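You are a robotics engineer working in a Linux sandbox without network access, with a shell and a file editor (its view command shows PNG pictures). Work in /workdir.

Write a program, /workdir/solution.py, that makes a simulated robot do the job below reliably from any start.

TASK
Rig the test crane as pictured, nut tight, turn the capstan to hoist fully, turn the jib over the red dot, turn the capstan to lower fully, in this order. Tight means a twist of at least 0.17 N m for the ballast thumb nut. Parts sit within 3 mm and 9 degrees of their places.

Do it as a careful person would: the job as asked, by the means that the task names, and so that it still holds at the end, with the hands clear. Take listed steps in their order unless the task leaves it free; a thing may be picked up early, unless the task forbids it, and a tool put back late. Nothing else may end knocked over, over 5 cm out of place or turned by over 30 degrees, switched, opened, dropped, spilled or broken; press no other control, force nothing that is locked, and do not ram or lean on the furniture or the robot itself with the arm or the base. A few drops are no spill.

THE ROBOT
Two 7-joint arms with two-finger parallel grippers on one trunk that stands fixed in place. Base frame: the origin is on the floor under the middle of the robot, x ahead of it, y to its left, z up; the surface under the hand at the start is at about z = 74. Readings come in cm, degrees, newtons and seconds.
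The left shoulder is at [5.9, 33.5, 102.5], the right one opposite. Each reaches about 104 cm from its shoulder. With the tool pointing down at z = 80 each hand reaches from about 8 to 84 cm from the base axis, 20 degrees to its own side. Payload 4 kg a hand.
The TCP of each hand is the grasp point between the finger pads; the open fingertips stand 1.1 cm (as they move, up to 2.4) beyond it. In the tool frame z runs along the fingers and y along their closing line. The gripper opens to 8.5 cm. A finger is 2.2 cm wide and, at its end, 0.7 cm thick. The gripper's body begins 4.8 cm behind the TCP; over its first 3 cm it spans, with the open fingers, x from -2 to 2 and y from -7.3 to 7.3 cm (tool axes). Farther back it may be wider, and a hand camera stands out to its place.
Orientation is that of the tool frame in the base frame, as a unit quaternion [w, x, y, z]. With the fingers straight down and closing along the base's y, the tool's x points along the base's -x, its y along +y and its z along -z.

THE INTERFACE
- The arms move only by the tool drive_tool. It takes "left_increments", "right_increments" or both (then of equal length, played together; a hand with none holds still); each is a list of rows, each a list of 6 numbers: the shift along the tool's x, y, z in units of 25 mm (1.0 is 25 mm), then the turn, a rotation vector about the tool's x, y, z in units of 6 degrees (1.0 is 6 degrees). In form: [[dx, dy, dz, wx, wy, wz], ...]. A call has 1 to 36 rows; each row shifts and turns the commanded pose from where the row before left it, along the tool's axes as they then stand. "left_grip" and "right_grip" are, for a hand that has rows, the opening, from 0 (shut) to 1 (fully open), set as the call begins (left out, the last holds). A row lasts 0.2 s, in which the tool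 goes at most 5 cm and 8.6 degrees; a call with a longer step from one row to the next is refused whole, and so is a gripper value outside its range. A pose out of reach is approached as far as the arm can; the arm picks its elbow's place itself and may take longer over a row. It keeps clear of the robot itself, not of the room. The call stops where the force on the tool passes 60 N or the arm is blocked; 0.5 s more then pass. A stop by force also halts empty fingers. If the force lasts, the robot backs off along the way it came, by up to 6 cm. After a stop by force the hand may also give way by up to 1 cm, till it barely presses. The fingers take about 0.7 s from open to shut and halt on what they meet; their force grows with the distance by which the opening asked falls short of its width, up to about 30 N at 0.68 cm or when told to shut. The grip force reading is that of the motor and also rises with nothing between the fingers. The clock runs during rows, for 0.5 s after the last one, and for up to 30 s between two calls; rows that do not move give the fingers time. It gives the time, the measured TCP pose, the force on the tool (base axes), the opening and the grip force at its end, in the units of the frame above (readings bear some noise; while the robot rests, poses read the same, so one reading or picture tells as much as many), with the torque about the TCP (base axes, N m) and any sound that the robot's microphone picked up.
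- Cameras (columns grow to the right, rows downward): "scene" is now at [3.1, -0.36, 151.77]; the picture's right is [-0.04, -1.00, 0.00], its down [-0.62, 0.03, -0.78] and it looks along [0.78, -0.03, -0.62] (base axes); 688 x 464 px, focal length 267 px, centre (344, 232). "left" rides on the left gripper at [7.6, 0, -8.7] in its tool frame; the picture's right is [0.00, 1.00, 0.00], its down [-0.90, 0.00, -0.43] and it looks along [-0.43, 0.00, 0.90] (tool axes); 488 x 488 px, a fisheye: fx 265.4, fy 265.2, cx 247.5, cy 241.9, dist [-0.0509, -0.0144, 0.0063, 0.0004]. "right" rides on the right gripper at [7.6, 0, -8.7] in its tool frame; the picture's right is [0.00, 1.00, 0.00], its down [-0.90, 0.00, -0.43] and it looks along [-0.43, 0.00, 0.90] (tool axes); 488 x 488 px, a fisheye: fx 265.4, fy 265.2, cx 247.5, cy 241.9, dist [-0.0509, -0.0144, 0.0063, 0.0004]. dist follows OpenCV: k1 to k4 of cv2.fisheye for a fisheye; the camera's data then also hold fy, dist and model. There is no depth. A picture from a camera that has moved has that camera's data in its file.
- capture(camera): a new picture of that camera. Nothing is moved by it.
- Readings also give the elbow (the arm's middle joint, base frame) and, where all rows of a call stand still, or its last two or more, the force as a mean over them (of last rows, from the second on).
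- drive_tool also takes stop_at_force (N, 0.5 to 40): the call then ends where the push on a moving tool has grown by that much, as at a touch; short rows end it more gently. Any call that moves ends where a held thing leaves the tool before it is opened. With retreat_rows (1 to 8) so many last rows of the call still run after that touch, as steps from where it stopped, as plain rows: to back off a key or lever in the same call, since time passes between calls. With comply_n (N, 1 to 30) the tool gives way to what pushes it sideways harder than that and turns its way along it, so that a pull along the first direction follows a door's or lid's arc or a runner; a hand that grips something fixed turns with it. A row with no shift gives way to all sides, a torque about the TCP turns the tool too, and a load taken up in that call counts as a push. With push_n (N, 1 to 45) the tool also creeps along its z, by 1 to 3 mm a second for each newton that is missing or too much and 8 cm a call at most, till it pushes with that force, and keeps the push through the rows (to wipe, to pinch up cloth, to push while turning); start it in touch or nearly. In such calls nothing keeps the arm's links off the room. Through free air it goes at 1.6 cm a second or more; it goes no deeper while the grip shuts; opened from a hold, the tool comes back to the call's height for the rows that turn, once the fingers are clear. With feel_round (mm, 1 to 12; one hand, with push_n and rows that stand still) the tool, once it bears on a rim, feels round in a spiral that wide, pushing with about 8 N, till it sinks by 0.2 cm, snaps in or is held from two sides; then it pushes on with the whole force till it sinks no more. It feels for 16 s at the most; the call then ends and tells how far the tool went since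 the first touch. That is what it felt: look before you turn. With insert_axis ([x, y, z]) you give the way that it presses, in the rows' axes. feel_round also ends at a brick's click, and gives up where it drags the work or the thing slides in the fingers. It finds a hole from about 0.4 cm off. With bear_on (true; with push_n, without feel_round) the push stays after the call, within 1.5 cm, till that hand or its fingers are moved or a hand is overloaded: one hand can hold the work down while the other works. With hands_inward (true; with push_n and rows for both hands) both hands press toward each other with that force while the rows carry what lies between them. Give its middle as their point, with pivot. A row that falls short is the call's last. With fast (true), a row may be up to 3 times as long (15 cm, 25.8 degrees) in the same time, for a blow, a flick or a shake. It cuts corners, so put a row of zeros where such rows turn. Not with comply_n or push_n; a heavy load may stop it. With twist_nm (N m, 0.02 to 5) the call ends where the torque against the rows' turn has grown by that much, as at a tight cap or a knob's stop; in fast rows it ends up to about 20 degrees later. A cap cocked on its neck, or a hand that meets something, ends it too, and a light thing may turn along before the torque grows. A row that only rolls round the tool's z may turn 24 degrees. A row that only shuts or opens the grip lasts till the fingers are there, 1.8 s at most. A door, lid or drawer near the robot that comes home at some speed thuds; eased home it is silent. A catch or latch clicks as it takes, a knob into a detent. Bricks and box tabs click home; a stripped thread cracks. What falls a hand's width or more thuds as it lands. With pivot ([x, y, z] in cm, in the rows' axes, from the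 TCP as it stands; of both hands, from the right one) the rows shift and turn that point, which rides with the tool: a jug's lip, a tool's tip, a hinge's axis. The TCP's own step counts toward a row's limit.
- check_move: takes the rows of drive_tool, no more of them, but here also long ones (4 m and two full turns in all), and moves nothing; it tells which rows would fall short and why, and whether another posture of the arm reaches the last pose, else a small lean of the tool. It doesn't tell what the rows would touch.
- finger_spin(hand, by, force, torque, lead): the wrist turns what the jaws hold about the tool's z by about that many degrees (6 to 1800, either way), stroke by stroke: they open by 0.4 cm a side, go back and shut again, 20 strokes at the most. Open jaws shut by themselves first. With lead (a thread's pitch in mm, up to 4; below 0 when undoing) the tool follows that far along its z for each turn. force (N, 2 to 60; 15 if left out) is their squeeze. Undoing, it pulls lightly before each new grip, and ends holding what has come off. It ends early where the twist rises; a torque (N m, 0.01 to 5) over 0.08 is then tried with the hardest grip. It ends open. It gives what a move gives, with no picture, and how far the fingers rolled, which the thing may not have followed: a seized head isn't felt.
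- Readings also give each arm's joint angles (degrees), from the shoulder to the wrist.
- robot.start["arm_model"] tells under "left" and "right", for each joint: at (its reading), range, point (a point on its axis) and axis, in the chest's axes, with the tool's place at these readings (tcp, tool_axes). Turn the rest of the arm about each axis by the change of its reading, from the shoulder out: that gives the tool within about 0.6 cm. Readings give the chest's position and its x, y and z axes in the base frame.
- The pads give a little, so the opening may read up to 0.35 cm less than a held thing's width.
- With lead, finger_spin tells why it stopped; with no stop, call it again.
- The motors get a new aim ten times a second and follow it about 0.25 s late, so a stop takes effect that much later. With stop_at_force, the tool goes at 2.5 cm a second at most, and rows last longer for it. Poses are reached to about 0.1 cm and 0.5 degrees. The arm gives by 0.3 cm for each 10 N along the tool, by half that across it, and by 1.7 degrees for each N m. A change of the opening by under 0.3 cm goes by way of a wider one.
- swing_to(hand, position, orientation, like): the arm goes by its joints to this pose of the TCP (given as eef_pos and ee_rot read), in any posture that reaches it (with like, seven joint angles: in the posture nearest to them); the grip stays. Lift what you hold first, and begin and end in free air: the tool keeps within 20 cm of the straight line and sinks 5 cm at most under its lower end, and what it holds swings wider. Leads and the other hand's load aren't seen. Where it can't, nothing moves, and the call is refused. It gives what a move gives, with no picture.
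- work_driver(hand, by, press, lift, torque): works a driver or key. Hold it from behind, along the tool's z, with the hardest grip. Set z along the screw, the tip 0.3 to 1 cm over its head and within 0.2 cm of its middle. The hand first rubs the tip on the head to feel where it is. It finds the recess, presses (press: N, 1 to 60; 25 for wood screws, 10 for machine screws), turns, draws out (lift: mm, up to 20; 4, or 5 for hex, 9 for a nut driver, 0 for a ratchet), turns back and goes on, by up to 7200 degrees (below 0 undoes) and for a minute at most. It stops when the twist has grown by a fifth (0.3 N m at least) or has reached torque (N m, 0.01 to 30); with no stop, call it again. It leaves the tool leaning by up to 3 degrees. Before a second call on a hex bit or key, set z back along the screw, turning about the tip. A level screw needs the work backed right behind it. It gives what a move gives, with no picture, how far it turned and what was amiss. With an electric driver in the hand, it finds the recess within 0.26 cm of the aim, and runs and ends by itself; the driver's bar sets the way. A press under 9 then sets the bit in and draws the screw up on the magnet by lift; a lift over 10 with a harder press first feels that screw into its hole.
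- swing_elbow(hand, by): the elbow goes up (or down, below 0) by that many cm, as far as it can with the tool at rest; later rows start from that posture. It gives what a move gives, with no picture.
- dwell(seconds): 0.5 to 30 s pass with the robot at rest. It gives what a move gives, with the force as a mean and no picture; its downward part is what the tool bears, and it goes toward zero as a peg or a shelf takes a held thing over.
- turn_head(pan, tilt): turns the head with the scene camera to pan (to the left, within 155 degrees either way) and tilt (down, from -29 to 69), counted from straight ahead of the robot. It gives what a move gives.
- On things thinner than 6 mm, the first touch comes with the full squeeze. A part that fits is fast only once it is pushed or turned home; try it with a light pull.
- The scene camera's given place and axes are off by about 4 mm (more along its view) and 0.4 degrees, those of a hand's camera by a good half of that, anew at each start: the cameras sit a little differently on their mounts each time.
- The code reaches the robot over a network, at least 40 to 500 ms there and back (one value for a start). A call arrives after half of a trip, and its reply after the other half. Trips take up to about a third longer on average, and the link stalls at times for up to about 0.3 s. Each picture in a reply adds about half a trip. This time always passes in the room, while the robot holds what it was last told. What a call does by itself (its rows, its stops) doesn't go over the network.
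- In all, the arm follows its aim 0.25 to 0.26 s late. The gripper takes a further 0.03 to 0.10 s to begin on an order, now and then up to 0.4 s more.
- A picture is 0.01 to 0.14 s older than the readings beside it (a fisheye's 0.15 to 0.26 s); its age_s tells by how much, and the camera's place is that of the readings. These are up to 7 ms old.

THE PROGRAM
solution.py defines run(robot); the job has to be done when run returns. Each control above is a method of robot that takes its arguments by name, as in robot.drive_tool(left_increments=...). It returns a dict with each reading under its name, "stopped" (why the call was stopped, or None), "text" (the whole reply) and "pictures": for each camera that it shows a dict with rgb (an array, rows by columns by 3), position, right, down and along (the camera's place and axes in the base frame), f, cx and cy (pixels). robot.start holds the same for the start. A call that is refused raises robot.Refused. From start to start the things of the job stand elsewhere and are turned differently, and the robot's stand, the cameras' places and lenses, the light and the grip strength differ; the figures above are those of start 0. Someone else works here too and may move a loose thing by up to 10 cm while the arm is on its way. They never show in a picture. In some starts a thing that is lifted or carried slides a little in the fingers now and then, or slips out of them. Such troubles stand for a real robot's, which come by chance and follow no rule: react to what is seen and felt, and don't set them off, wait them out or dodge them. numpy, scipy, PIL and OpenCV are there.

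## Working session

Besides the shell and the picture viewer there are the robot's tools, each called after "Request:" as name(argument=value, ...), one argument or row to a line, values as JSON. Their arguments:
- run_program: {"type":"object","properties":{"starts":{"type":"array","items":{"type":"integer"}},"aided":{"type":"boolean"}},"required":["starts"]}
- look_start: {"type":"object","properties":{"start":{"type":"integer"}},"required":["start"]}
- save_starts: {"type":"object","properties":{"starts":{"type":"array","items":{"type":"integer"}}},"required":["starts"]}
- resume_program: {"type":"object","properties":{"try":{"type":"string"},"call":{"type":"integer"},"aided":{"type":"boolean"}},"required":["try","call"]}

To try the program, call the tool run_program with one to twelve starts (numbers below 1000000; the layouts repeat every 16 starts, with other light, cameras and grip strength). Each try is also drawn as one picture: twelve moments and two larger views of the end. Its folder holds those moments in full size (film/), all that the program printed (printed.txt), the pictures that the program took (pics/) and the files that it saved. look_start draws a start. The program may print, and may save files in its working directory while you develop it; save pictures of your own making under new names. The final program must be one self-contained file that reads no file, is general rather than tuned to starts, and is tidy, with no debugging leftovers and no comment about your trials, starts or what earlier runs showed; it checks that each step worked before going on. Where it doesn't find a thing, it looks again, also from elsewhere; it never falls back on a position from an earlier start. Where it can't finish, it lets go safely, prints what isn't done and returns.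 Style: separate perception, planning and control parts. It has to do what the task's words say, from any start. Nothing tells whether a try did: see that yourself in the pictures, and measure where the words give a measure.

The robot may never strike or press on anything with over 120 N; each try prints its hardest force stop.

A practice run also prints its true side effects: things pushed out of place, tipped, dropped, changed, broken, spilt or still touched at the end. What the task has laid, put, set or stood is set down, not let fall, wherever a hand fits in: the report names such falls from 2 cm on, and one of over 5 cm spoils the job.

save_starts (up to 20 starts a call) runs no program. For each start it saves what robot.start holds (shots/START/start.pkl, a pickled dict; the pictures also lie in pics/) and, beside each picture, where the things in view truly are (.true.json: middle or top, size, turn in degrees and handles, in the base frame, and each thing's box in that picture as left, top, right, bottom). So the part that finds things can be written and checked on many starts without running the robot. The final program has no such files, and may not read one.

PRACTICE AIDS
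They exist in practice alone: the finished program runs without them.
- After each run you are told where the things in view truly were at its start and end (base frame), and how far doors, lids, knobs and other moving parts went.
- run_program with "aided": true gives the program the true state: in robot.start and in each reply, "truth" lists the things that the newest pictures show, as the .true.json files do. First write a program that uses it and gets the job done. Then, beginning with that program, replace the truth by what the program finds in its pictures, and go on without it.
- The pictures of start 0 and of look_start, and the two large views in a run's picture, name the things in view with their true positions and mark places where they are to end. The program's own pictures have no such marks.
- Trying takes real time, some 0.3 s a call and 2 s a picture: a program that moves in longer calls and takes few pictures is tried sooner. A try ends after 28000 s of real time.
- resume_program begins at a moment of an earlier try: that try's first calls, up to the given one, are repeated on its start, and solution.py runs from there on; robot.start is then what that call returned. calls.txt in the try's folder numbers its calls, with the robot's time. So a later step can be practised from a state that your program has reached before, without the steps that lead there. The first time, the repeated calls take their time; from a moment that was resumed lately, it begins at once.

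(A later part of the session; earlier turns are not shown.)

```bash
cd /workdir && cat src/e_plan.py
```

```text
# =============================================================================
# Planning: where the hands go, and by which way. A station is a pose of the tool as six numbers: the
# TCP's place, the tool's lean from plumb (a level rotation vector) and its yaw, which doesn't wrap.
# =============================================================================

DOWNWARD = np.diag([1.0, -1.0, -1.0])
CLEARANCE = 1.5
LOWEST_TRAVEL, HIGHEST_TRAVEL = TABLE + 5, TABLE + 38
MOST_LEAN = 66


@dataclass(frozen=True)
class Grip:
    """The point of a part that goes between the pads, its widths there along x and y, and how far the
    fingertips reach past that point."""
    centre: tuple
    widths: tuple
    depth: float


GRIPS = {
    SLAB: Grip((0, 0, 0.6), (3.0, 5.8), 0.4),
    NUT: Grip((0, 0, 1.02), (2.38, 2.38), 0.57),
    HOOD: Grip((0, 0, 1.22), (5.0, 2.5), 0.52),
    STACK: Grip((0, 0, 1.5), (1.28, 1.28), 0.5),
    CAB: Grip((0.06, 0, 2.0), (3.84, 2.66), 0.5),
    KNOB: Grip((0, 0, 0.9), (2.98, 2.98), 0.6),
}


@dataclass(frozen=True)
class Fitting:
    """A step of the rigging: the part, its home and the tool's yaw in the crane's frame, and how far
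    above its home the part meets its peg."""
    shape: Shape
    home: tuple
    yaw: float
    lead_in: float

    @property
    def part(self):
        return Thing(self.shape, pose(self.home))


FITTINGS = (
    Fitting(SLAB, (STUD[0], 0, 0.0), 90, 4.38),
    Fitting(SLAB, (STUD[0], 0, 1.2), 90, 3.18),
    Fitting(SLAB, (STUD[0], 0, 2.4), 90, 1.98),
    Fitting(NUT, (STUD[0], 0, 3.6), 180, 0.78),
    Fitting(HOOD, (2.0, 3.8, 0), 90, 0.74),
    Fitting(STACK, (3.25, 3.8, 2.45), 90, 0.75),
    Fitting(CAB, (2.7, -3.7, 0), -90, 0.72),
    Fitting(KNOB, (CAPSTAN[0], 0, 3.28), 180, 0.84),
)


def tool_at(station):
    return pose(station[:3], turn([*station[3:5], 0]) @ turn(Z * station[5]) @ DOWNWARD)


def station_of(tool, near):
    """The station of a tool's pose, with its yaw nearest to the one given."""
    lean = swing_onto(-Z, tool[:3, 2])
    return np.r_[tool[:3, 3], lean[:2], near + wrap(heading(turn(-lean) @ tool[:3, 0]) - near)]


def lean_of(station):
    return float(np.hypot(*station[3:5]))


def offset(station, shift=(0, 0, 0), yaw=0.0):
    return station + np.r_[shift, 0, 0, yaw]


def backed(station, distance):
    return offset(station, -distance * tool_at(station)[:3, 2])


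def swung(station, axis_point, angle):
    """The station carried round an upright axis."""
    rotation = turn(Z * angle)
    return np.r_[axis_point + rotation @ (station[:3] - axis_point), rotation[:2, :2] @ station[3:5],
                 station[5] + angle]


def between(start, goal, step, swing):
    """Evenly spaced stations after the start, up to the goal."""
    change = goal - start
    angle = np.hypot(lean_of(change), change[5]) * (1 + max(lean_of(start), lean_of(goal)) / 250)
    count = int(np.ceil(max(np.linalg.norm(change[:3]) / step, angle / swing, 1)))
    return [start + change * (i + 1) / count for i in range(count)]


def grip_frame(shape, yaw, pitch=0):
    """The tool's pose in the frame of a part that it holds, and the width between the pads."""
    grip = GRIPS[shape]
    width = grip.widths[int(abs(wrap(yaw, 180)) < 45)]
    rotation = turn(Z * yaw) @ DOWNWARD @ turn(Y * pitch)
    return pose(grip.centre + (grip.depth - fingertip(width)) * rotation[:, 2], rotation), width


def hand(*widths, held=None):
    """What moves with the tool, posed in its frame."""
    shapes = [*(gripper(round(float(width), 1)) for width in widths), WRIST]
    return [Thing(shape, np.eye(4)) for shape in shapes] + ([held] if held else [])


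class Limb:
    """What an arm can reach, judged from its lengths with the elbow up."""

    def __init__(self, shoulder):
        self.shoulder = shoulder

    def forearm(self, tool):
        """The forearm's direction, and the distance from shoulder to wrist."""
        reach = tool[:3, 3] - WRIST_BACK * tool[:3, 2] - self.shoulder
        span, along = np.linalg.norm(reach), unit(reach)
        elbow_side = Z + 0.25 * np.sign(self.shoulder[1]) * Y
        cosine = np.clip((span ** 2 + FOREARM ** 2 - UPPER_ARM ** 2) / (2 * span * FOREARM), -1, 1)
        return cosine * along - np.sqrt(1 - cosine ** 2) * unit(elbow_side - along * (along @ elbow_side)), span

    def easy_yaw(self, tool):
        """The yaw at which the last joint is in the middle of its range."""
        return heading(turn(swing_onto(tool[:3, 2], -Z)) @ self.forearm(tool)[0])

    def station(self, tool):
        return station_of(tool, self.easy_yaw(tool))

    def strain(self, station):
        """How awkward a station is for the arm; inf if it is out of reach."""
        tool = tool_at(station)
        forearm, span = self.forearm(tool)
        bend, roll = angle_between(forearm, tool[:3, 2]), abs(station[5] - self.easy_yaw(tool))
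        if not 27 < span < 71.5 or bend > 112 or roll > 166:
            return np.inf
        return float(ramp(span, 66, 71.5) + ramp(span, 34, 27) + 2 * ramp(bend, 35, 10) + ramp(bend, 100, 112)
                     + ramp(roll, 135, 166))


class Room:
    """The space in which one hand moves: all that it must not touch."""

    def __init__(self, world, other_hand, without=None):
        self.world = world
        self.things = [thing for thing in world.fixtures() + world.loose + other_hand if thing is not without]
        cloud = np.concatenate([apply(thing.pose, thing.shape.cloud) for thing in self.things + world.details()])
        self.cloud = cloud[np.argsort(cloud[:, 2])]

    def headroom(self, station, load):
        """How far the lowest point of what moves with the tool is above the surface under it."""
        tool = tool_at(station)
        corners = np.concatenate([apply(tool @ thing.pose, thing.shape.corners) for thing in load])
        return float((corners[:, 2] - self.world.ground(corners)).min())

    def is_free(self, station, load, margin, floor=TABLE):
        tool = tool_at(station)
        for thing in load:
            frame = tool @ thing.pose
            lowest = apply(frame, thing.shape.corners)[:, 2].min()
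            local = apply(inverse(frame), self.cloud[np.searchsorted(self.cloud[:, 2], lowest - 1.8 * margin):])
            local = local[thing.shape.bounds.contains(local, margin)]
            if lowest < floor or len(local) and any(part.contains(local, margin).any() for part in thing.shape.solids):
                return False
        return True

    def is_open(self, start, goal, load, margin, floor=TABLE):
        stations = between(start, goal, max(1.0, margin), 6)
        return all(self.is_free(station, load, margin, floor) for station in [goal, start, *stations[:-1]])

    def route(self, start, goal, load, bare):
        """The lowest way up from the start, across with the load, and down to the goal, where only the
        bare hand has to keep clear; None if there is none."""
        for height in np.arange(min(start[2], goal[2]), HIGHEST_TRAVEL, 1.5):
            across = [offset(end, Z * max(0, height - end[2])) for end in (start, goal)]
            if self.is_open(*across, load, CLEARANCE + self.world.doubt, LOWEST_TRAVEL):
                return [*across, goal] if self.is_open(across[1], goal, bare, 0.1) else None
        return None

    def shows(self, eye, target):
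        sight = (target - eye)[None]
        return all(thing.blocks(eye, sight)[0] > 0.88 for thing in self.things)


def viewpoints(limb, room, start, load, target, distance, slant, eyes=(), yaw=None):
    """Stations from which the hand's camera sees a target beside the fingers, best first. They keep away
    from the eyes that have looked already; a yaw, if given, is kept to as far as may be."""
    outward = heading(target - limb.shoulder)
    tilt_axis = turn(Z * outward) @ -Y
    found = []
    for lean, roll, side in itertools.product((0, 15, 30), range(-150, 151, 30), (-1, 1)):
        across = np.sin(np.radians(slant))
        sight = np.array([-0.64 * across, 0.77 * side * across, np.cos(np.radians(slant))])
        station = np.r_[0, 0, 0, lean * tilt_axis[:2], outward + roll]
        rotation = tool_at(station)[:3, :3]
        eye = target - distance * rotation @ sight
        station[:3] = eye - rotation @ NOMINAL_MOUNT[:3, 3]
        if all(np.linalg.norm(eye - old) > 0.5 * distance for old in eyes):
            effort = np.linalg.norm(station[:3] - start[:3]) / 50 + abs(station[5] - start[5]) / 150
            cost = (limb.strain(station) + lean / 30 + 2 * ramp(angle_between(eye - target, Z), slant, 0)
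                    + (effort if yaw is None else abs(station[5] - yaw) / 20))
            found.append((cost, station, eye))
    for cost, station, eye in sorted(found, key=lambda entry: entry[0]):
        if (np.isfinite(cost) and room.shows(eye, target)
                and room.is_free(station, load, CLEARANCE + room.world.doubt, LOWEST_TRAVEL)):
            yield station


@dataclass
class Grasp:
    """A hold on a lying part: the station, the part in the tool's frame, its width between the pads and
    the opening with which the fingers come down."""
    station: np.ndarray
    held: Thing
    width: float
    opening: float
    cost: float


def squared(part):
    """The same part; if it is round, with its x level."""
    if part.shape.period or not 3 < part.tilt < 177:
        return part
    axis = part.pose[:3, 2]
    level = unit(np.cross(Z, axis))
    return Thing(part.shape, pose(part.pose[:3, 3], np.array([level, np.cross(axis, level), axis]).T))


def grasps(options, limb, room):
    """Those holds that touch nothing else, best first. An option is a part, and a yaw and pitch in its frame."""
    found = []
    for part, yaw, pitch in options:
        frame, width = grip_frame(part.shape, yaw, pitch)
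        tool = part.pose @ frame
        if angle_between(tool[:3, 2], -Z) > MOST_LEAN or abs(tool[2, 1]) > 0.45:
            continue
        station = limb.station(tool)
        cost = limb.strain(station) + (lean_of(station) / 45) ** 2
        overlap = -GRIPS[part.shape].depth * tool[2, 2] + PAD_HALF_WIDTH * abs(tool[2, 0])
        for spare, tightness in ((2.2, 0), (1.4, 0.4), (0.8, 1.2)) if np.isfinite(cost) else ():
            opening = min(FULL_OPENING, width + spare)
            lift = max(0, 0.15 - room.headroom(station, hand(opening, width)))
            lifted = offset(station, Z * lift)
            if (lift < overlap and room.is_free(lifted, hand(width), 0.1)
                    and room.is_open(backed(lifted, 4), lifted, hand(opening), 0.1)):
                held = Thing(part.shape, inverse(tool_at(lifted)) @ part.pose)
                found.append(Grasp(lifted, held, width, opening, cost + tightness + 2 * lift))
                break
    return sorted(found, key=lambda grasp: grasp.cost)


def fitting_options(part, fitting):
    """The holds from which an upright part can be fitted: one for each way round in which it is the same."""
    plumb = part.moved(np.r_[0, 0, 0, swing_onto(part.pose[:3, 2], Z)])
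    return [(Thing(part.shape, plumb.pose @ pose(rotation=turn(Z * yaw))), fitting.yaw, 0)
            for yaw in range(0, 360, part.shape.period or 30)]


def fitting_strain(part, fitting, limb):
    """How awkward it is for an arm to take an upright part for its fitting."""
    tools = [twin.pose @ grip_frame(twin.shape, yaw)[0] for twin, yaw, _ in fitting_options(part, fitting)[:2]]
    return min(limb.strain(limb.station(tool)) for tool in tools) if part.shape.period else 0.0


def stages(world, without=None):
    """Free spots of the bare table in front of the site, which both hands reach."""
    spots = [apply(world.site.pose, (u, SITE.bounds.low[1] - gap, -DECK_HEIGHT))
             for gap, u in ((9, -12), (9, -3), (9, -21), (15, -8), (15, -17), (9, 6))]
    return [spot for spot in spots if (world.ground(spot + grid(5, 2.5)) == TABLE).all()
            and all(level_distance(spot, part.middle) > 8 for part in world.loose if part is not without)]


def placings(held, width, limb, room, spots, upright, ease):
    """Ways to set a held part down on one of the spots, upright or else on its side; best first. Each is
    its cost, the station and the part as it will lie. ease rates a lying part for the next hold."""
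    closing = held.pose[1, :3]
    if upright:
        ups = [Z, -Z] if held.shape is SLAB else [Z]
    else:
        side = np.cross(Z, closing)
        ups = [sign * unit(side if held.shape.period == 0 else side.round()) for sign in (-1, 1)]
    found = []
    for up in (up for up in ups if angle_between(held.pose[:3, :3] @ up, -Z) <= MOST_LEAN):
        for (rank, spot), yaw in itertools.product(enumerate(spots[:3]), range(0, 360, 30)):
            part = Thing(held.shape, laid(held.shape, turn(Z * yaw) @ turn(swing_onto(up, Z)), spot + Z, spot, TABLE))
            station = limb.station(part.pose @ inverse(held.pose))
            cost = limb.strain(station) + (lean_of(station) / 45) ** 2 + 0.2 * rank
            if np.isfinite(cost):
                roll = abs(station[5] - limb.easy_yaw(tool_at(station)))
                found.append((cost + roll / 300 + (ease(part) if upright else 0), station, part))
    for cost, station, part in sorted(found, key=lambda entry: entry[0]):
        drop = max(0, 0.05 - room.headroom(station, hand(width)))
        if np.isfinite(cost) and drop < 0.45 and room.is_free(offset(station, Z), hand(width + 1.5), 0.5):
            yield cost + 3 * drop, offset(station, Z * drop), part


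def relays(part, limb, room, spots, ease):
    """Pairs of a hold and a placing that bring a part to a spot, best first: upright if that can be done
    in one go, else on its side."""
    part = squared(part)
    options = itertools.product([part], range(0, 360, 90 if part.shape.period else 30), range(-180, 180, 10))
    holds = grasps(options, limb, room)
    for upright in (True, False):
        found = []
        for grasp in holds:
            placing = next(placings(grasp.held, grasp.width, limb, room, spots, upright, ease), None)
            if placing:
                found.append((grasp.cost + placing[0], grasp, placing[1]))
            if len(found) == 12:
                break
        yield from (entry[1:] for entry in sorted(found, key=lambda entry: entry[0]))


def hops():
    """Small level shifts, nearest first, with which a part feels for its peg."""
    return np.concatenate([radius * ring(count) for radius, count in ((0, 1), (0.1, 6), (0.2, 12))])


def search_cells(world):
    """Middles of the squares into which the table round the site and the board is cut for a search."""
    return [world.board.middle * (1, 1, 0) + (x, y, TABLE + 1)
            for x in np.arange(-32, 17, 16) for y in np.arange(-68, 29, 16)]
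```

```bash
cd /workdir && cat src/f_control.py
```

```text
# =============================================================================
# Control: the robot's moves, each checked against its readings.
# =============================================================================

GIVE = np.array([0.015, 0.015, 0.03])
PARK_POSTURES = {"left": [-5, 20, -30, 83, 9, 80, 0], "right": [-5, 19, -40, 84, 12, 80, 0]}


class Setback(Exception):
    """A step went wrong in a way that another attempt may mend."""


class Body:
    """The robot and its latest readings. clicks counts the parts heard to snap home."""

    def __init__(self, robot):
        self.robot, self.readings, self.clicks = robot, robot.start, 0

    def call(self, control, **arguments):
        try:
            reply = getattr(self.robot, control)(**arguments)
        except self.robot.Refused as refusal:
            raise Setback(f"{control} was refused ({refusal})") from None
        self.readings = {**self.readings, **reply}
        self.clicks += any(line.startswith("heard") and ("snap" in line or "click" in line)
                           for line in reply["text"].splitlines())
        return reply

    def look(self, pan, tilt):
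        self.call("turn_head", pan=pan, tilt=tilt)
        self.call("dwell", seconds=0.5)
        picture = self.call("capture", camera="scene")["pictures"]["scene"]
        axes = Rotation.from_matrix(np.transpose([picture["right"], picture["down"], picture["along"]]))
        return View(picture, pose(picture["position"], axes.as_matrix()), Mount(np.eye(4)))


class Arm:
    """One arm. held is the part in its fingers, posed in the tool's frame."""

    def __init__(self, body, side):
        self.body, self.side, self.mount = body, side, Mount(NOMINAL_MOUNT)
        self.held, self.held_width = None, 0.0
        model = body.readings["arm_model"][side]
        self.limb = Limb(np.add(body.readings["chest position"], model["point"][1]))
        self.roll_sense = -np.sign(np.dot(model["axis"][6], model["tool_axes"][2]))
        self.park = np.array([34, 42 * np.sign(self.limb.shoulder[1]), TABLE + 30, 0, 0, 0], float)
        self.park_joints = None

    def read(self, name):
        return np.array(self.body.readings[f"{self.side}_{name}"], float)

    @property
    def tool(self):
        return pose(self.read("eef_pos"), Rotation.from_quat(np.roll(self.read("ee_rot"), -1)).as_matrix())

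    @property
    def station(self):
        tool = self.tool
        return station_of(tool, self.limb.easy_yaw(tool) + self.roll_sense * self.read("joint angles")[6])

    @property
    def width(self):
        return float(self.read("gripper_width").clip(0, FULL_OPENING))

    def path(self, waypoints, step=4.5, swing=8.0, pause=True):
        """Stations through the waypoints; with a pause at each, so that no corner is cut."""
        stations = [self.station]
        for waypoint in waypoints:
            if np.abs(waypoint - stations[-1]).max() > 0.01:
                stations += between(stations[-1], waypoint, step, swing) + [waypoint] * pause
        return stations[1:] or stations

    def rows(self, stations):
        changes = (inverse(a) @ b for a, b in itertools.pairwise([self.tool, *map(tool_at, stations)]))
        return [np.r_[change[:3, 3] / 2.5, rotvec_of(change) / 6].round(5).tolist() for change in changes]

    def can_follow(self, waypoints):
        rows = self.rows(self.path(waypoints, 20, 40, pause=False))
        try:
            return "every row is in reach" in self.body.call("check_move", **{f"{self.side}_increments": rows})["text"]
        except Setback:
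            return False

    def drive(self, stations, opening=None, **options):
        """Go through the stations. True if a touch or twist that the options wait for ended the move."""
        rows = self.rows(stations)
        if opening is not None:
            options[f"{self.side}_grip"] = float(np.clip(opening / FULL_OPENING, 0, 1))
        for first in range(0, len(rows), 36):
            stopped = self.body.call("drive_tool", **{f"{self.side}_increments": rows[first:first + 36]},
                                     **options)["stopped"]
            if self.held and (self.width < self.held_width - 0.7 or "left the tool" in (stopped or "")):
                name, self.held = self.held.shape.name, None
                raise Setback(f"the {name} slipped out of the {self.side} hand")
            if stopped and ("stop_at_force" in options or "twist_nm" in options):
                return True
            if stopped:
                raise Setback(f"the {self.side} arm was stopped ({stopped})")
        return False

    def is_at(self, station, distance, angle):
        error = difference(tool_at(station), self.tool)
        return np.linalg.norm(error[:3]) < distance and np.linalg.norm(error[3:]) < angle

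    def travel(self, way, opening=None):
        """Follow a route. Its way down starts afresh from where the tool has really come to."""
        for leg in (way[:-1], way[-1:]):
            if opening is not None or not self.is_at(leg[-1], 0.2, 1) or len(leg) > 1:
                self.drive(self.path(leg), opening)
            if not self.is_at(leg[-1], 2, 5):
                raise Setback(f"the {self.side} hand fell short of its aim")
            opening = None

    def settle(self, station, tolerance=0.05):
        """Go to a station close by, and trim the pose till it is exact across the tool."""
        self.drive(self.path([station]))
        for _ in range(3):
            error = station - self.station
            if np.hypot(*error[:2]) < tolerance and np.abs(error[3:]).max() < 0.6:
                break
            self.drive([self.station + 0.6 * error])

    def feel(self, station, force=4.0, step=0.2):
        """Go slowly toward a station. True if the tool touched something on the way."""
        return self.drive(self.path([station], step, 3, pause=False), stop_at_force=force)

    def ease(self):
        """Give way to what pushes the tool, till next to no force is left."""
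        self.drive([offset(self.station, GIVE * self.read("contact_force"))])

    def press(self, force):
        self.drive([self.station] * 4, push_n=force)
        self.ease()

    def set_fingers(self, opening):
        self.drive([self.station], opening)

    def grip(self, held, width):
        self.set_fingers(0)
        if abs(self.width - width) > 0.45:
            self.set_fingers(width + 1.5)
            raise Setback(f"the {self.side} hand didn't get a proper hold of the {held.shape.name}")
        self.held, self.held_width = held, self.width

    def release(self, spare):
        self.held = None
        self.set_fingers(self.width + spare)

    def withdraw(self, distance):
        self.drive(self.path([backed(self.station, distance)], 2.0))

    def spin(self, angle, pitch, torque):
        """Screw on what is between the jaws. True once it bears the torque."""
        reply = self.body.call("finger_spin", hand=self.side, by=angle, lead=pitch, torque=torque)
        return "torque asked for" in reply["text"]

    def look(self):
        picture = self.body.call("capture", camera=self.side)["pictures"][self.side]
        return View(picture, self.tool, self.mount, self.width)

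    def rise_clear(self):
        """From a pose high over the table: up, and back toward the trunk, before anything is known."""
        high = offset(self.station, Z * max(0, TABLE + 35 - self.station[2]))
        self.drive(self.path([high, np.r_[self.park[:2], high[2], self.park[3:]]]))

    def reset_posture(self):
        """Swing to the parking pose in the usual posture, unless the arm is there in that posture."""
        if self.park_joints is None or np.abs(self.read("joint angles") - self.park_joints).max() > 35:
            orientation = np.roll(Rotation.from_matrix(tool_at(self.park)[:3, :3]).as_quat(), 1)
            self.body.call("swing_to", hand=self.side, position=self.park[:3].tolist(),
                           orientation=orientation.tolist(), like=PARK_POSTURES[self.side])
            self.park_joints = self.read("joint angles")


class Bench:
    """Both arms at the table: moves that keep clear of all that is known. One arm works at a time."""

    def __init__(self, robot):
        self.body = Body(robot)
        self.left, self.right = Arm(self.body, "left"), Arm(self.body, "right")
        self.world, self.working = None, None

    def room(self, arm, without=None):
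        other = self.left if arm is self.right else self.right
        return Room(self.world, [Thing(thing.shape, other.tool) for thing in hand(other.width)], without)

    def use(self, arm):
        if self.working is not arm:
            self.park()
        self.working = arm

    def park(self):
        arm = self.working
        if arm:
            way = self.room(arm).route(arm.station, arm.park, hand(arm.width, held=arm.held), [])
            if not way:
                raise Setback(f"the {arm.side} hand has no free way back")
            arm.travel(way)
            self.working = None
            arm.reset_posture()

    def way(self, arm, goal, opening=None, onward=()):
        """A free way to the goal that the arm can follow, as well as the waypoints after it; or None."""
        self.use(arm)
        opening = opening or arm.width
        way = self.room(arm).route(arm.station, goal, hand(arm.width, opening, held=arm.held), hand(opening))
        return way if way and arm.can_follow([*way, *onward]) else None

    def go(self, arm, goal, opening=None):
        way = self.way(arm, goal, opening)
        if not way:
            raise Setback(f"the {arm.side} hand has no free way to its aim")
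        arm.travel(way, opening)

    def views(self, arm, target, count, distance, slant=26, yaw=None):
        """Up to so many pictures of a target, from different sides."""
        self.use(arm)
        opening, views = None if arm.held else 1.0, []
        for _ in range(count):
            stations = viewpoints(arm.limb, self.room(arm), arm.station, hand(opening or arm.width, held=arm.held),
                                  target, distance, slant, [view.eye for view in views], yaw)
            way = next(filter(None, (self.way(arm, station, opening) for station in itertools.islice(stations, 8))),
                       None)
            if not way:
                break
            arm.travel(way, opening)
            views.append(arm.look())
        return views

    def set_down(self, arm, station):
        """Lower the held part at a station till the table bears it, and let go."""
        self.go(arm, offset(station, 2.5 * Z))
        if not arm.feel(offset(station, -1.5 * Z), 3.0):
            raise Setback(f"the {arm.held.shape.name} didn't meet the table")
        self.world.loose.append(Thing(arm.held.shape, arm.tool @ arm.held.pose))
        arm.release(1.5)
        arm.withdraw(4.5)

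    def empty_hand(self):
        """Lift the working hand clear. A part that is fast stays where it is; one that isn't is set down."""
        arm = self.working
        if not arm:
            return
        if arm.held and arm.feel(offset(arm.station, 1.2 * Z), 5.0):
            arm.release(0.8)
        if not arm.held:
            arm.withdraw(3)
            return
        for upright in (True, False):
            options = placings(arm.held, arm.width, arm.limb, self.room(arm), stages(self.world), upright, lambda _: 0)
            for _, station, _ in itertools.islice(options, 8):
                if self.way(arm, offset(station, 2.5 * Z), onward=[station]):
                    return self.set_down(arm, station)
        raise Setback(f"there is no place to set the {arm.held.shape.name} down")

    def persist(self, step, attempts):
        """Run a step, given the attempt's number, till it meets no setback."""
        for attempt in range(attempts):
            try:
                if attempt:
                    self.empty_hand()
                return step(attempt)
            except Setback as setback:
                print(f"Setback: {setback}.")
                if attempt == attempts - 1:
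                    raise

    def retire(self):
        """Let go of what is still held, and bring the hand clear of the work."""
        try:
            if self.working and self.working.held:
                self.persist(lambda attempt: attempt or self.empty_hand(), 3)
            self.persist(lambda _: self.park(), 3)
        except Setback:
            print("A hand could not be brought clear.")
```

```bash
cd /workdir && cat src/g_job.py
```

```text
# =============================================================================
# The job: finding the crane, fetching and fitting the parts, and working the crane.
# =============================================================================

CLOSE_UP, OVERVIEW = 20, 28
NUT_PITCH_MM, NUT_TORQUE = 1.0, 0.25
CAPSTAN_TRAVEL, HOOK_LOWERED, HOOK_HOISTED = 300, -1.92, 5.93


def find_fixtures(bench):
    """With both arms out of the way, find the crane, the dot, the board and the leaflet from the head."""
    for arm in (bench.left, bench.right):
        arm.rise_clear()
        arm.reset_posture()
    for pan, tilt in ((0, 48), (-12, 40), (12, 55), (-30, 48), (30, 48)):
        bench.world = find_world(bench.body.look(pan, tilt)) or bench.world
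        if bench.world and bench.world.leaflet:
            return
    if not bench.world:
        raise Setback("the crane, its red dot or the parts board doesn't show")


def calibrate(bench):
    """Measure the fixtures exactly, and with them how the cameras sit on the hands."""
    world, left, right = bench.world, bench.left, bench.right
    views = []
    for yaw, distance in ((0, 30), (-90, 24), (90, 26), (160, 21)):
        views += bench.views(right, apply(world.crane.pose, (-4, 0, 4)), 2, distance, yaw=yaw)
    if len(views) < 4:
        raise Setback("the right hand can't look at the crane")
    crane = refind(world.crane, views[:1], [], 2, 2).thing
    crane, = adjust([crane], [slack(0.6, 0.01, 0.03, 1)], views, [], (8, 6, 4, 3, 2, 2), right.mount)
    if judge(crane, views, []).rim < 0.4:
        raise Setback("the crane doesn't show clearly")
    world.crane, world.site = crane, Thing(SITE, crane.pose)
    world.dot = refind(world.dot, views, [crane], 2, 0).thing

    views = [view for yaw in (-70, 70) for view in bench.views(left, world.board.middle + Z, 2, 30, yaw=yaw)]
    if len(views) < 2:
        raise Setback("the left hand can't look at the board")
    board = refind(world.board, views[:1], [crane], 2, 2).thing
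    world.board, _ = adjust([board, crane], [slack(0.6, 0.01, 0.03, 1), slack(0.03, 0.01, 0.03, 0.1)],
                            views, [], (8, 6, 4, 3, 2, 2), left.mount)
    if world.leaflet:
        foot = apply(world.leaflet.pose, (LEAFLET.bounds.low[0] - 3, 0, 3))
        match = refind(world.leaflet, bench.views(left, foot, 1, 32, 40) + views, [crane], 3, 4)
        world.leaflet = match.thing if match.rim > 0.3 else world.leaflet
    world.doubt = 0.0


def check_crane(bench, views):
    """Measure the crane again in these views; if it isn't there, find it from the head."""
    world = bench.world
    match = refind(world.crane, views, [], 1.5, 6) if views else None
    if match and match.rim > 0.3 and match.colour > 0.6:
        return world.move_crane(match.thing.pose)
    bench.empty_hand()
    found = find_fixture(world.crane.shape, bench.body.look(0, 48), world.crane.pose[2, 3], [])
    if found and level_distance(found.middle, world.crane.middle) > 1.5:
        world.move_crane(found.pose)
    raise Setback("the crane doesn't show where it stood")


class Fetcher:
    """Finds the loose parts and brings them into the right hand."""

    def __init__(self, bench):
        self.bench, self.world = bench, bench.world
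        self.last_seen, self.mistaken = self.world.board.middle, []

    def missing(self):
        """The shapes of the parts that are neither fitted nor known to lie somewhere."""
        shapes = [fitting.shape for fitting in FITTINGS[len(self.world.fitted):]]
        for part in self.world.loose:
            if part.shape in shapes:
                shapes.remove(part.shape)
        return shapes

    def arms_for(self, spot):
        """Both arms, the better one for a spot first: the right one as far as it reaches with ease."""
        arms = [self.bench.right, self.bench.left]
        right, left = (level_distance(spot, arm.limb.shoulder) for arm in arms)
        return arms if right < max(66, left) else arms[::-1]

    def search(self, is_done, slant):
        """Look over the table, outward from where a part was last seen."""
        bench, cells, cell = self.bench, search_cells(self.world), np.r_[self.last_seen[:2], TABLE + 1]

        def nearer_arm(spot):
            return min((bench.left, bench.right), key=lambda arm: level_distance(spot, arm.limb.shoulder))

        while cells and not is_done():
            cell[2] = self.world.ground(cell + 9 * Z)[0] + 1
            for view in bench.views(nearer_arm(cell), cell, 1, OVERVIEW, slant):
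                self.world.loose += [part for part in scan(view, cell, 13, self.world, self.missing())
                                     if sum(level_distance(part.middle, spot) < 1.5 for spot in self.mistaken) < 2]
            cells.sort(key=lambda spot: level_distance(spot, self.last_seen) + 0.2 * level_distance(spot, cell)
                       + 10 * (nearer_arm(spot) is not bench.working))
            cell = cells.pop(0)

    def find(self, shape):
        """The nearest loose part of that shape. If none is known it is searched for, at last also where
        another part was seen that looks like it."""
        def known():
            return [part for part in self.world.loose if part.shape is shape]

        for slant in (26, 40, 15):
            self.search(known, slant)
            if known():
                return min(known(), key=lambda part: level_distance(part.middle, self.bench.right.limb.shoulder))
            self.world.loose = [part for part in self.world.loose if part.shape not in lookalikes(shape)]
            self.mistaken = []
        raise LookupError(f"the {shape.name} is nowhere to be seen")

    def inspect(self, arm, part):
        """The part as it shows from close by, and those views; no views if the arm can't look at it."""
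        world, self.last_seen = self.world, part.middle
        views = self.bench.views(arm, part.middle, 2, CLOSE_UP)
        if not views:
            return part, views
        world.loose.remove(part)
        match = recognise(lookalikes(part.shape), views, part.middle, world, world.fixtures() + world.loose, [part])
        if not is_convincing(match):
            self.mistaken.append(part.middle)
            raise Setback(f"the {part.shape.name} isn't where it was seen")
        world.loose.append(match.thing)
        if match.thing.shape is not part.shape:
            raise Setback(f"what was taken for the {part.shape.name} is the {match.thing.shape.name}")
        return match.thing, views

    def pick(self, arm, part, grasp, onward=()):
        """Take the part with this hold. False if the arm has no way to it, or none onward."""
        way = self.bench.way(arm, backed(grasp.station, 4), grasp.opening, [grasp.station, *onward])
        if not way:
            return False
        arm.travel(way, grasp.opening)
        self.world.loose.remove(part)
        view, others = arm.look(), self.world.fixtures() + self.world.loose
        match = judge(adjust([part], [slack(0.1, 0.03, 0.3, 1)], [view], others, (3, 2))[0], [view], others)
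        if match.shown > 0.4 and (match.colour < 0.3 or match.rim < 0.2):
            raise Setback(f"the {part.shape.name} has been moved")
        arm.settle(backed(grasp.station, 3), 0.1)
        if arm.feel(grasp.station, 4.0, 0.4) and not arm.is_at(grasp.station, 0.35, 3):
            raise Setback(f"the fingers met something on their way to the {part.shape.name}")
        miss = apply(inverse(arm.tool), grasp.station[:3]) * (1, 0, 1)
        arm.grip(Thing(part.shape, shifted(grasp.held.pose, miss)), grasp.width)
        return True

    def take(self, part, fitting):
        """Take a part for its fitting, if it stands upright and the right hand can get at it."""
        arm = self.bench.right
        if part.tilt > 8 or not self.world.lies_level(part):
            return False
        holds = grasps(fitting_options(part, fitting), arm.limb, self.bench.room(arm, part))
        return any(self.pick(arm, part, grasp) for grasp in holds[:6])

    def relay(self, arm, part, fitting):
        """Move a part to a free spot near the right hand, standing it up on the way."""
        plans = relays(part, arm.limb, self.bench.room(arm, part), stages(self.world, part),
                       lambda placed: fitting_strain(placed, fitting, self.bench.right.limb))
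        for grasp, placing in itertools.islice(plans, 24):
            if self.pick(arm, part, grasp, [offset(grasp.station, 7 * Z), offset(placing, 7 * Z), placing]):
                try:
                    self.bench.set_down(arm, placing)
                finally:
                    self.last_seen = arm.station[:3]
                return True
        return False

    def fetch(self, fitting):
        """Ends with the part in the right hand, held as its fitting needs it."""
        for _ in range(4):
            part = self.find(fitting.shape)
            for arm in self.arms_for(part.middle):
                part, views = self.inspect(arm, part)
                if views and arm is self.bench.right and self.take(part, fitting):
                    return
                if views and self.relay(arm, part, fitting):
                    break
            else:
                self.bench.park()
                raise Setback(f"neither hand can get at the {fitting.shape.name}")
        raise Setback(f"the {fitting.shape.name} won't stand upright")


def nominal_hold(fitting):
    """The part in the tool's frame when it is held just as planned, and its width between the pads."""
    frame, width = grip_frame(fitting.shape, fitting.yaw)
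    return Thing(fitting.shape, inverse(frame)), width


class Fitter:
    """Puts parts on the crane with the right hand."""

    def __init__(self, bench, fetcher):
        self.bench, self.world, self.arm, self.fetcher = bench, bench.world, bench.right, fetcher

    def seat(self, fitting, held):
        """The station at which a part so held is at its home."""
        return self.arm.limb.station(self.world.on_crane(fitting.part).pose @ inverse(held.pose))

    def peg_top(self, fitting):
        return self.world.on_crane(fitting.part).pose[:3, 3] + Z * (fitting.lead_in + 0.5)

    def check_hold(self, view, planned):
        """See how the part sits in the fingers; if it has slid far, it has to be taken afresh."""
        match = fit_held(planned, view, [self.world.crane])
        view.in_front.append(Thing(planned.shape, view.carrier @ match.thing.pose))
        self.arm.held = match.thing
        slid = np.linalg.norm(match.thing.middle - planned.middle)
        tipped = angle_between(match.thing.pose[:3, 2], planned.pose[:3, 2])
        if match.rim < 0.25 or slid > 0.5 or tipped > 7:
            raise Setback(f"the {planned.shape.name} has slid in the fingers")

    def line_up(self, fitting):
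        """Bring the held part over its peg, by what the camera shows of both."""
        planned = self.arm.held
        views = self.bench.views(self.arm, self.peg_top(fitting), 1, CLOSE_UP + 2,
                                 yaw=self.seat(fitting, planned)[5])
        for view in views:
            self.check_hold(view, planned)
        check_crane(self.bench, views)
        self.bench.go(self.arm, offset(self.seat(fitting, self.arm.held), Z * (fitting.lead_in + 1.2)))
        self.check_hold(self.arm.look(), planned)

    def lower(self, seat, force=4.0):
        """Lower the part straight down till it bears. Gives its height over its home."""
        station = self.arm.station
        self.arm.feel(np.r_[station[:2], seat[2] - 0.4, station[3:]], force)
        return self.arm.station[2] - seat[2]

    def slide_home(self, fitting, seat):
        """Work a slab that has found the stud down over the pins."""
        for yaw in (0, 0, 1.5, -1.5, 3, -3, 5, -5):
            self.arm.ease()
            station = self.arm.station
            self.arm.drive([np.r_[station[:3] + 0.25 * Z, seat[3:5], seat[5] + yaw]])
            if self.lower(seat, 6.0) < 0.25:
                return True
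        return False

    def start_thread(self, fitting, seat):
        """Give the nut half a turn on the stud; it has caught if it then resists a light pull."""
        arm = self.arm
        axis, start = apply(arm.tool, arm.held.pose[:3, 3]), arm.station
        arm.drive([swung(start, axis, -angle) for angle in np.arange(7.5, 181, 7.5)], push_n=3)
        arm.ease()
        if arm.feel(offset(arm.station, 0.45 * Z), 3.0, 0.1):
            return True
        arm.drive(arm.path([offset(arm.station, 0.3 * Z), offset(start, 0.6 * Z)]))
        return False

    def press_home(self, fitting, seat):
        """Press the part, harder once it gives, till it clicks or is down at its home."""
        clicks = self.bench.body.clicks
        for force in (7, 12, 18):
            self.arm.press(force)
            gap = self.arm.station[2] - seat[2]
            if self.bench.body.clicks > clicks or gap > fitting.lead_in - 0.12:
                break
        return gap < 0.3

    def engage(self, fitting, seat):
        """Lower the part from over its peg. True if it went on."""
        gap = self.lower(seat)
        if fitting.shape is SLAB:
            return gap < 0.25 or gap < fitting.lead_in - 0.4 and self.slide_home(fitting, seat)
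        if fitting.shape is NUT:
            return gap < fitting.lead_in - 0.06 and self.start_thread(fitting, seat)
        return self.press_home(fitting, seat)

    def insert(self, fitting):
        """Feel for the peg, in small hops round where it was seen."""
        seat = self.seat(fitting, self.arm.held)
        for hop in hops():
            over = offset(seat, hop + Z * (fitting.lead_in + 0.35))
            if self.arm.station[2] < over[2]:
                self.arm.drive(self.arm.path([np.r_[self.arm.station[:2], over[2], self.arm.station[3:]]], 1.0))
            self.arm.settle(over)
            if self.engage(fitting, seat):
                return
        raise Setback(f"the {fitting.shape.name} didn't find its peg")

    def retake(self, fitting, gap):
        """Grip a part that sits on its peg, and go on with it."""
        held, width = nominal_hold(fitting)
        seat = self.seat(fitting, held)
        self.bench.go(self.arm, offset(seat, Z * (gap + 4)), width + 1.0)
        self.arm.settle(offset(seat, Z * (gap + 3)))
        self.arm.feel(offset(seat, Z * gap))
        self.arm.grip(held, width)
        if fitting.shape is NUT and gap < fitting.lead_in - 0.3:
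            return
        if not self.engage(fitting, seat):
            self.insert(fitting)

    def tighten(self, fitting):
        """Run the nut down with the fingers and make it tight."""
        arm, (held, _) = self.arm, nominal_hold(fitting)
        seat = self.seat(fitting, held)
        for turns in range(0, 12, 2):
            arm.settle(offset(seat, Z * max(0, 0.4 - turns * NUT_PITCH_MM / 10)))
            if arm.spin(720, NUT_PITCH_MM, NUT_TORQUE):
                return
        raise Setback("the thumb nut doesn't get tight")

    def gap_on_peg(self, fitting):
        """How far above its home the part is seen to sit on its peg; None if it isn't there."""
        views = self.bench.views(self.arm, self.peg_top(fitting), 2, CLOSE_UP)
        if not views:
            raise Setback("the right hand can't look at the crane")
        home = self.world.on_crane(fitting.part)
        for view in views:
            view.in_front.append(home)
        check_crane(self.bench, views)
        for view in views:
            view.in_front.remove(home)
        match = fit_on_peg(fitting.part, fitting.lead_in, views, self.world)
        error = match.thing.middle - self.world.on_crane(fitting.part).middle
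        there = match.colour > 0.45 and match.rim > 0.35 and np.hypot(*error[:2]) < 0.4 and error[2] > -0.35
        return error[2] if there else None

    def fit(self, fitting, attempt):
        """One attempt at a step of the rigging; a later one first looks whether the part is on already."""
        gap = self.gap_on_peg(fitting) if attempt else None
        if gap is None:
            self.bench.persist(lambda _: self.fetcher.fetch(fitting), 10)
            try:
                self.line_up(fitting)
                self.insert(fitting)
            finally:
                self.fetcher.last_seen = self.arm.station[:3]
        else:
            self.retake(fitting, gap)
        self.arm.release(0.8)
        if fitting.shape is NUT:
            self.tighten(fitting)
        self.arm.withdraw(4.5)
        gap = self.gap_on_peg(fitting)
        if gap is None or gap > 0.3:
            raise Setback(f"the {fitting.shape.name} doesn't sit at its home")
        self.world.add_fitted(fitting.part)


class Operator:
    """Works the rigged crane with the right hand."""

    def __init__(self, bench):
        self.bench, self.world, self.arm = bench, bench.world, bench.right

    def look_over(self):
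        """Measure the crane and the dot again."""
        world = self.world
        views = self.bench.views(self.arm, apply(world.crane.pose, (-2, 0, 5.5)), 2, CLOSE_UP + 4)
        check_crane(self.bench, views)
        match = refind(world.dot, views, [world.crane, Thing(TRACKS, world.site.pose)], 0.6, 0)
        if match.shown > 0.5 and match.rim > 0.5:
            world.dot = match.thing

    def hook_height(self):
        middle = apply(self.world.crane.pose, (JIB_REACH, 0, (HOOK_LOWERED + HOOK_HOISTED) / 2))
        for distance in (24, 30):
            views = self.bench.views(self.arm, middle, 2, distance, 50)
            height = hook_height(views, self.world) if views else None
            if height is not None:
                return height
        raise Setback("the hook block doesn't show")

    def come_down(self, station, opening):
        """Bring the open fingers down round something on the crane."""
        self.bench.go(self.arm, offset(station, 4 * Z), opening)
        self.arm.settle(offset(station, 2.5 * Z))
        if self.arm.feel(station, 4.0, 0.4):
            raise Setback("the fingers met the crane")
        self.arm.settle(station)

    def turn_capstan(self, sense, angle):
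        """Turn the knob with a light grip, stroke by stroke, up to its stop, which is about that far off."""
        arm, knob = self.arm, FITTINGS[-1]
        held, width = nominal_hold(knob)
        middle = arm.limb.station(self.world.on_crane(knob.part).pose @ inverse(held.pose))
        middle[5] = arm.limb.easy_yaw(tool_at(middle))
        while angle > -30:
            stroke = min(180, angle + 30)
            start = offset(middle, yaw=-sense * stroke / 2)
            self.come_down(start, width + 1.2)
            arm.set_fingers(width - 0.22)
            if arm.width < width - 0.15:
                raise Setback("the fingers missed the capstan knob")
            arm.ease()
            brisk, start = float(np.clip(angle - 20, 0, stroke)), arm.station
            stopped = brisk > 0 and arm.drive(between(start, offset(start, yaw=sense * brisk), 1, 6), twist_nm=0.15)
            if not stopped and brisk < stroke:
                stopped = arm.drive(between(arm.station, offset(start, yaw=sense * stroke), 1, 1.5), twist_nm=0.07)
            angle -= abs(arm.station[5] - start[5]) if stopped else stroke
            arm.release(1.0)
            arm.withdraw(3)
            if stopped:
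                return angle < 20
        return True

    def wind(self, end):
        """Turn the capstan till the hook block is at this end of its travel. Clockwise hoists."""
        sense, at_stop = -1 if end == HOOK_HOISTED else 1, False
        for _ in range(5):
            self.look_over()
            angle = sense * (self.hook_height() - end) / (HOOK_HOISTED - HOOK_LOWERED) * CAPSTAN_TRAVEL
            if at_stop and angle < 18:
                return
            at_stop = self.turn_capstan(sense, max(angle, 0))
        raise Setback("the hook block doesn't come to the end of its travel")

    def slew(self, tolerance):
        """Turn the jib, by the ballast, till it stands over the red dot."""
        arm, world = self.arm, self.world
        for _ in range(4):
            self.look_over()
            pivot = world.crane.pose[:3, 3]
            angle = wrap(heading(world.dot.middle - pivot) - heading(world.crane.pose[:3, 0]))
            if abs(angle) < tolerance:
                return
            ballast, (_, width) = world.on_crane(FITTINGS[1].part), grip_frame(SLAB, 0)
            stations = [arm.limb.station(ballast.pose @ grip_frame(SLAB, yaw)[0]) for yaw in (0, 180)]
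            self.come_down(min(stations, key=lambda station: arm.limb.strain(station)
                               + arm.limb.strain(swung(station, pivot, angle))), width + 1.6)
            arm.grip(Thing(SLAB, inverse(arm.tool) @ ballast.pose), width)
            arm.ease()
            start, turns = arm.station, np.linspace(0, angle, 2 + int(abs(angle) / 3))[1:]
            arm.drive([swung(start, pivot, part) for part in turns], stop_at_force=15)
            world.move_crane(nudged(world.crane.pose, np.r_[0, 0, 0, 0, 0, arm.station[5] - start[5]]))
            arm.release(1.4)
            arm.withdraw(5)
        raise Setback("the jib doesn't come over the red dot")


def job(bench):
    """Do the job; gives the name of each step before it is begun."""
    yield "finding the crane"
    bench.persist(lambda _: find_fixtures(bench), 2)
    bench.persist(lambda _: calibrate(bench), 3)
    fetcher = Fetcher(bench)
    bench.persist(lambda _: fetcher.search(lambda: not fetcher.missing(), 26), 3)
    fitter = Fitter(bench, fetcher)
    for fitting in FITTINGS:
        yield f"fitting the {fitting.shape.name}"
        bench.persist(functools.partial(fitter.fit, fitting), 6)
    operator = Operator(bench)
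    yield "hoisting"
    bench.persist(lambda _: operator.wind(HOOK_HOISTED), 3)
    yield "turning the jib"
    bench.persist(lambda _: operator.slew(2.0), 3)
    yield "lowering"
    bench.persist(lambda _: operator.wind(HOOK_LOWERED), 3)
    bench.persist(lambda _: operator.slew(5.0), 3)


def run(robot):
    bench, step = Bench(robot), None
    try:
        for step in job(bench):
            print(f"Now {step}.")
        print("The crane is rigged and tested.")
    except (Setback, LookupError) as trouble:
        print(f"Not done: {step} and all after it, since {trouble}.")
    bench.retire()
```

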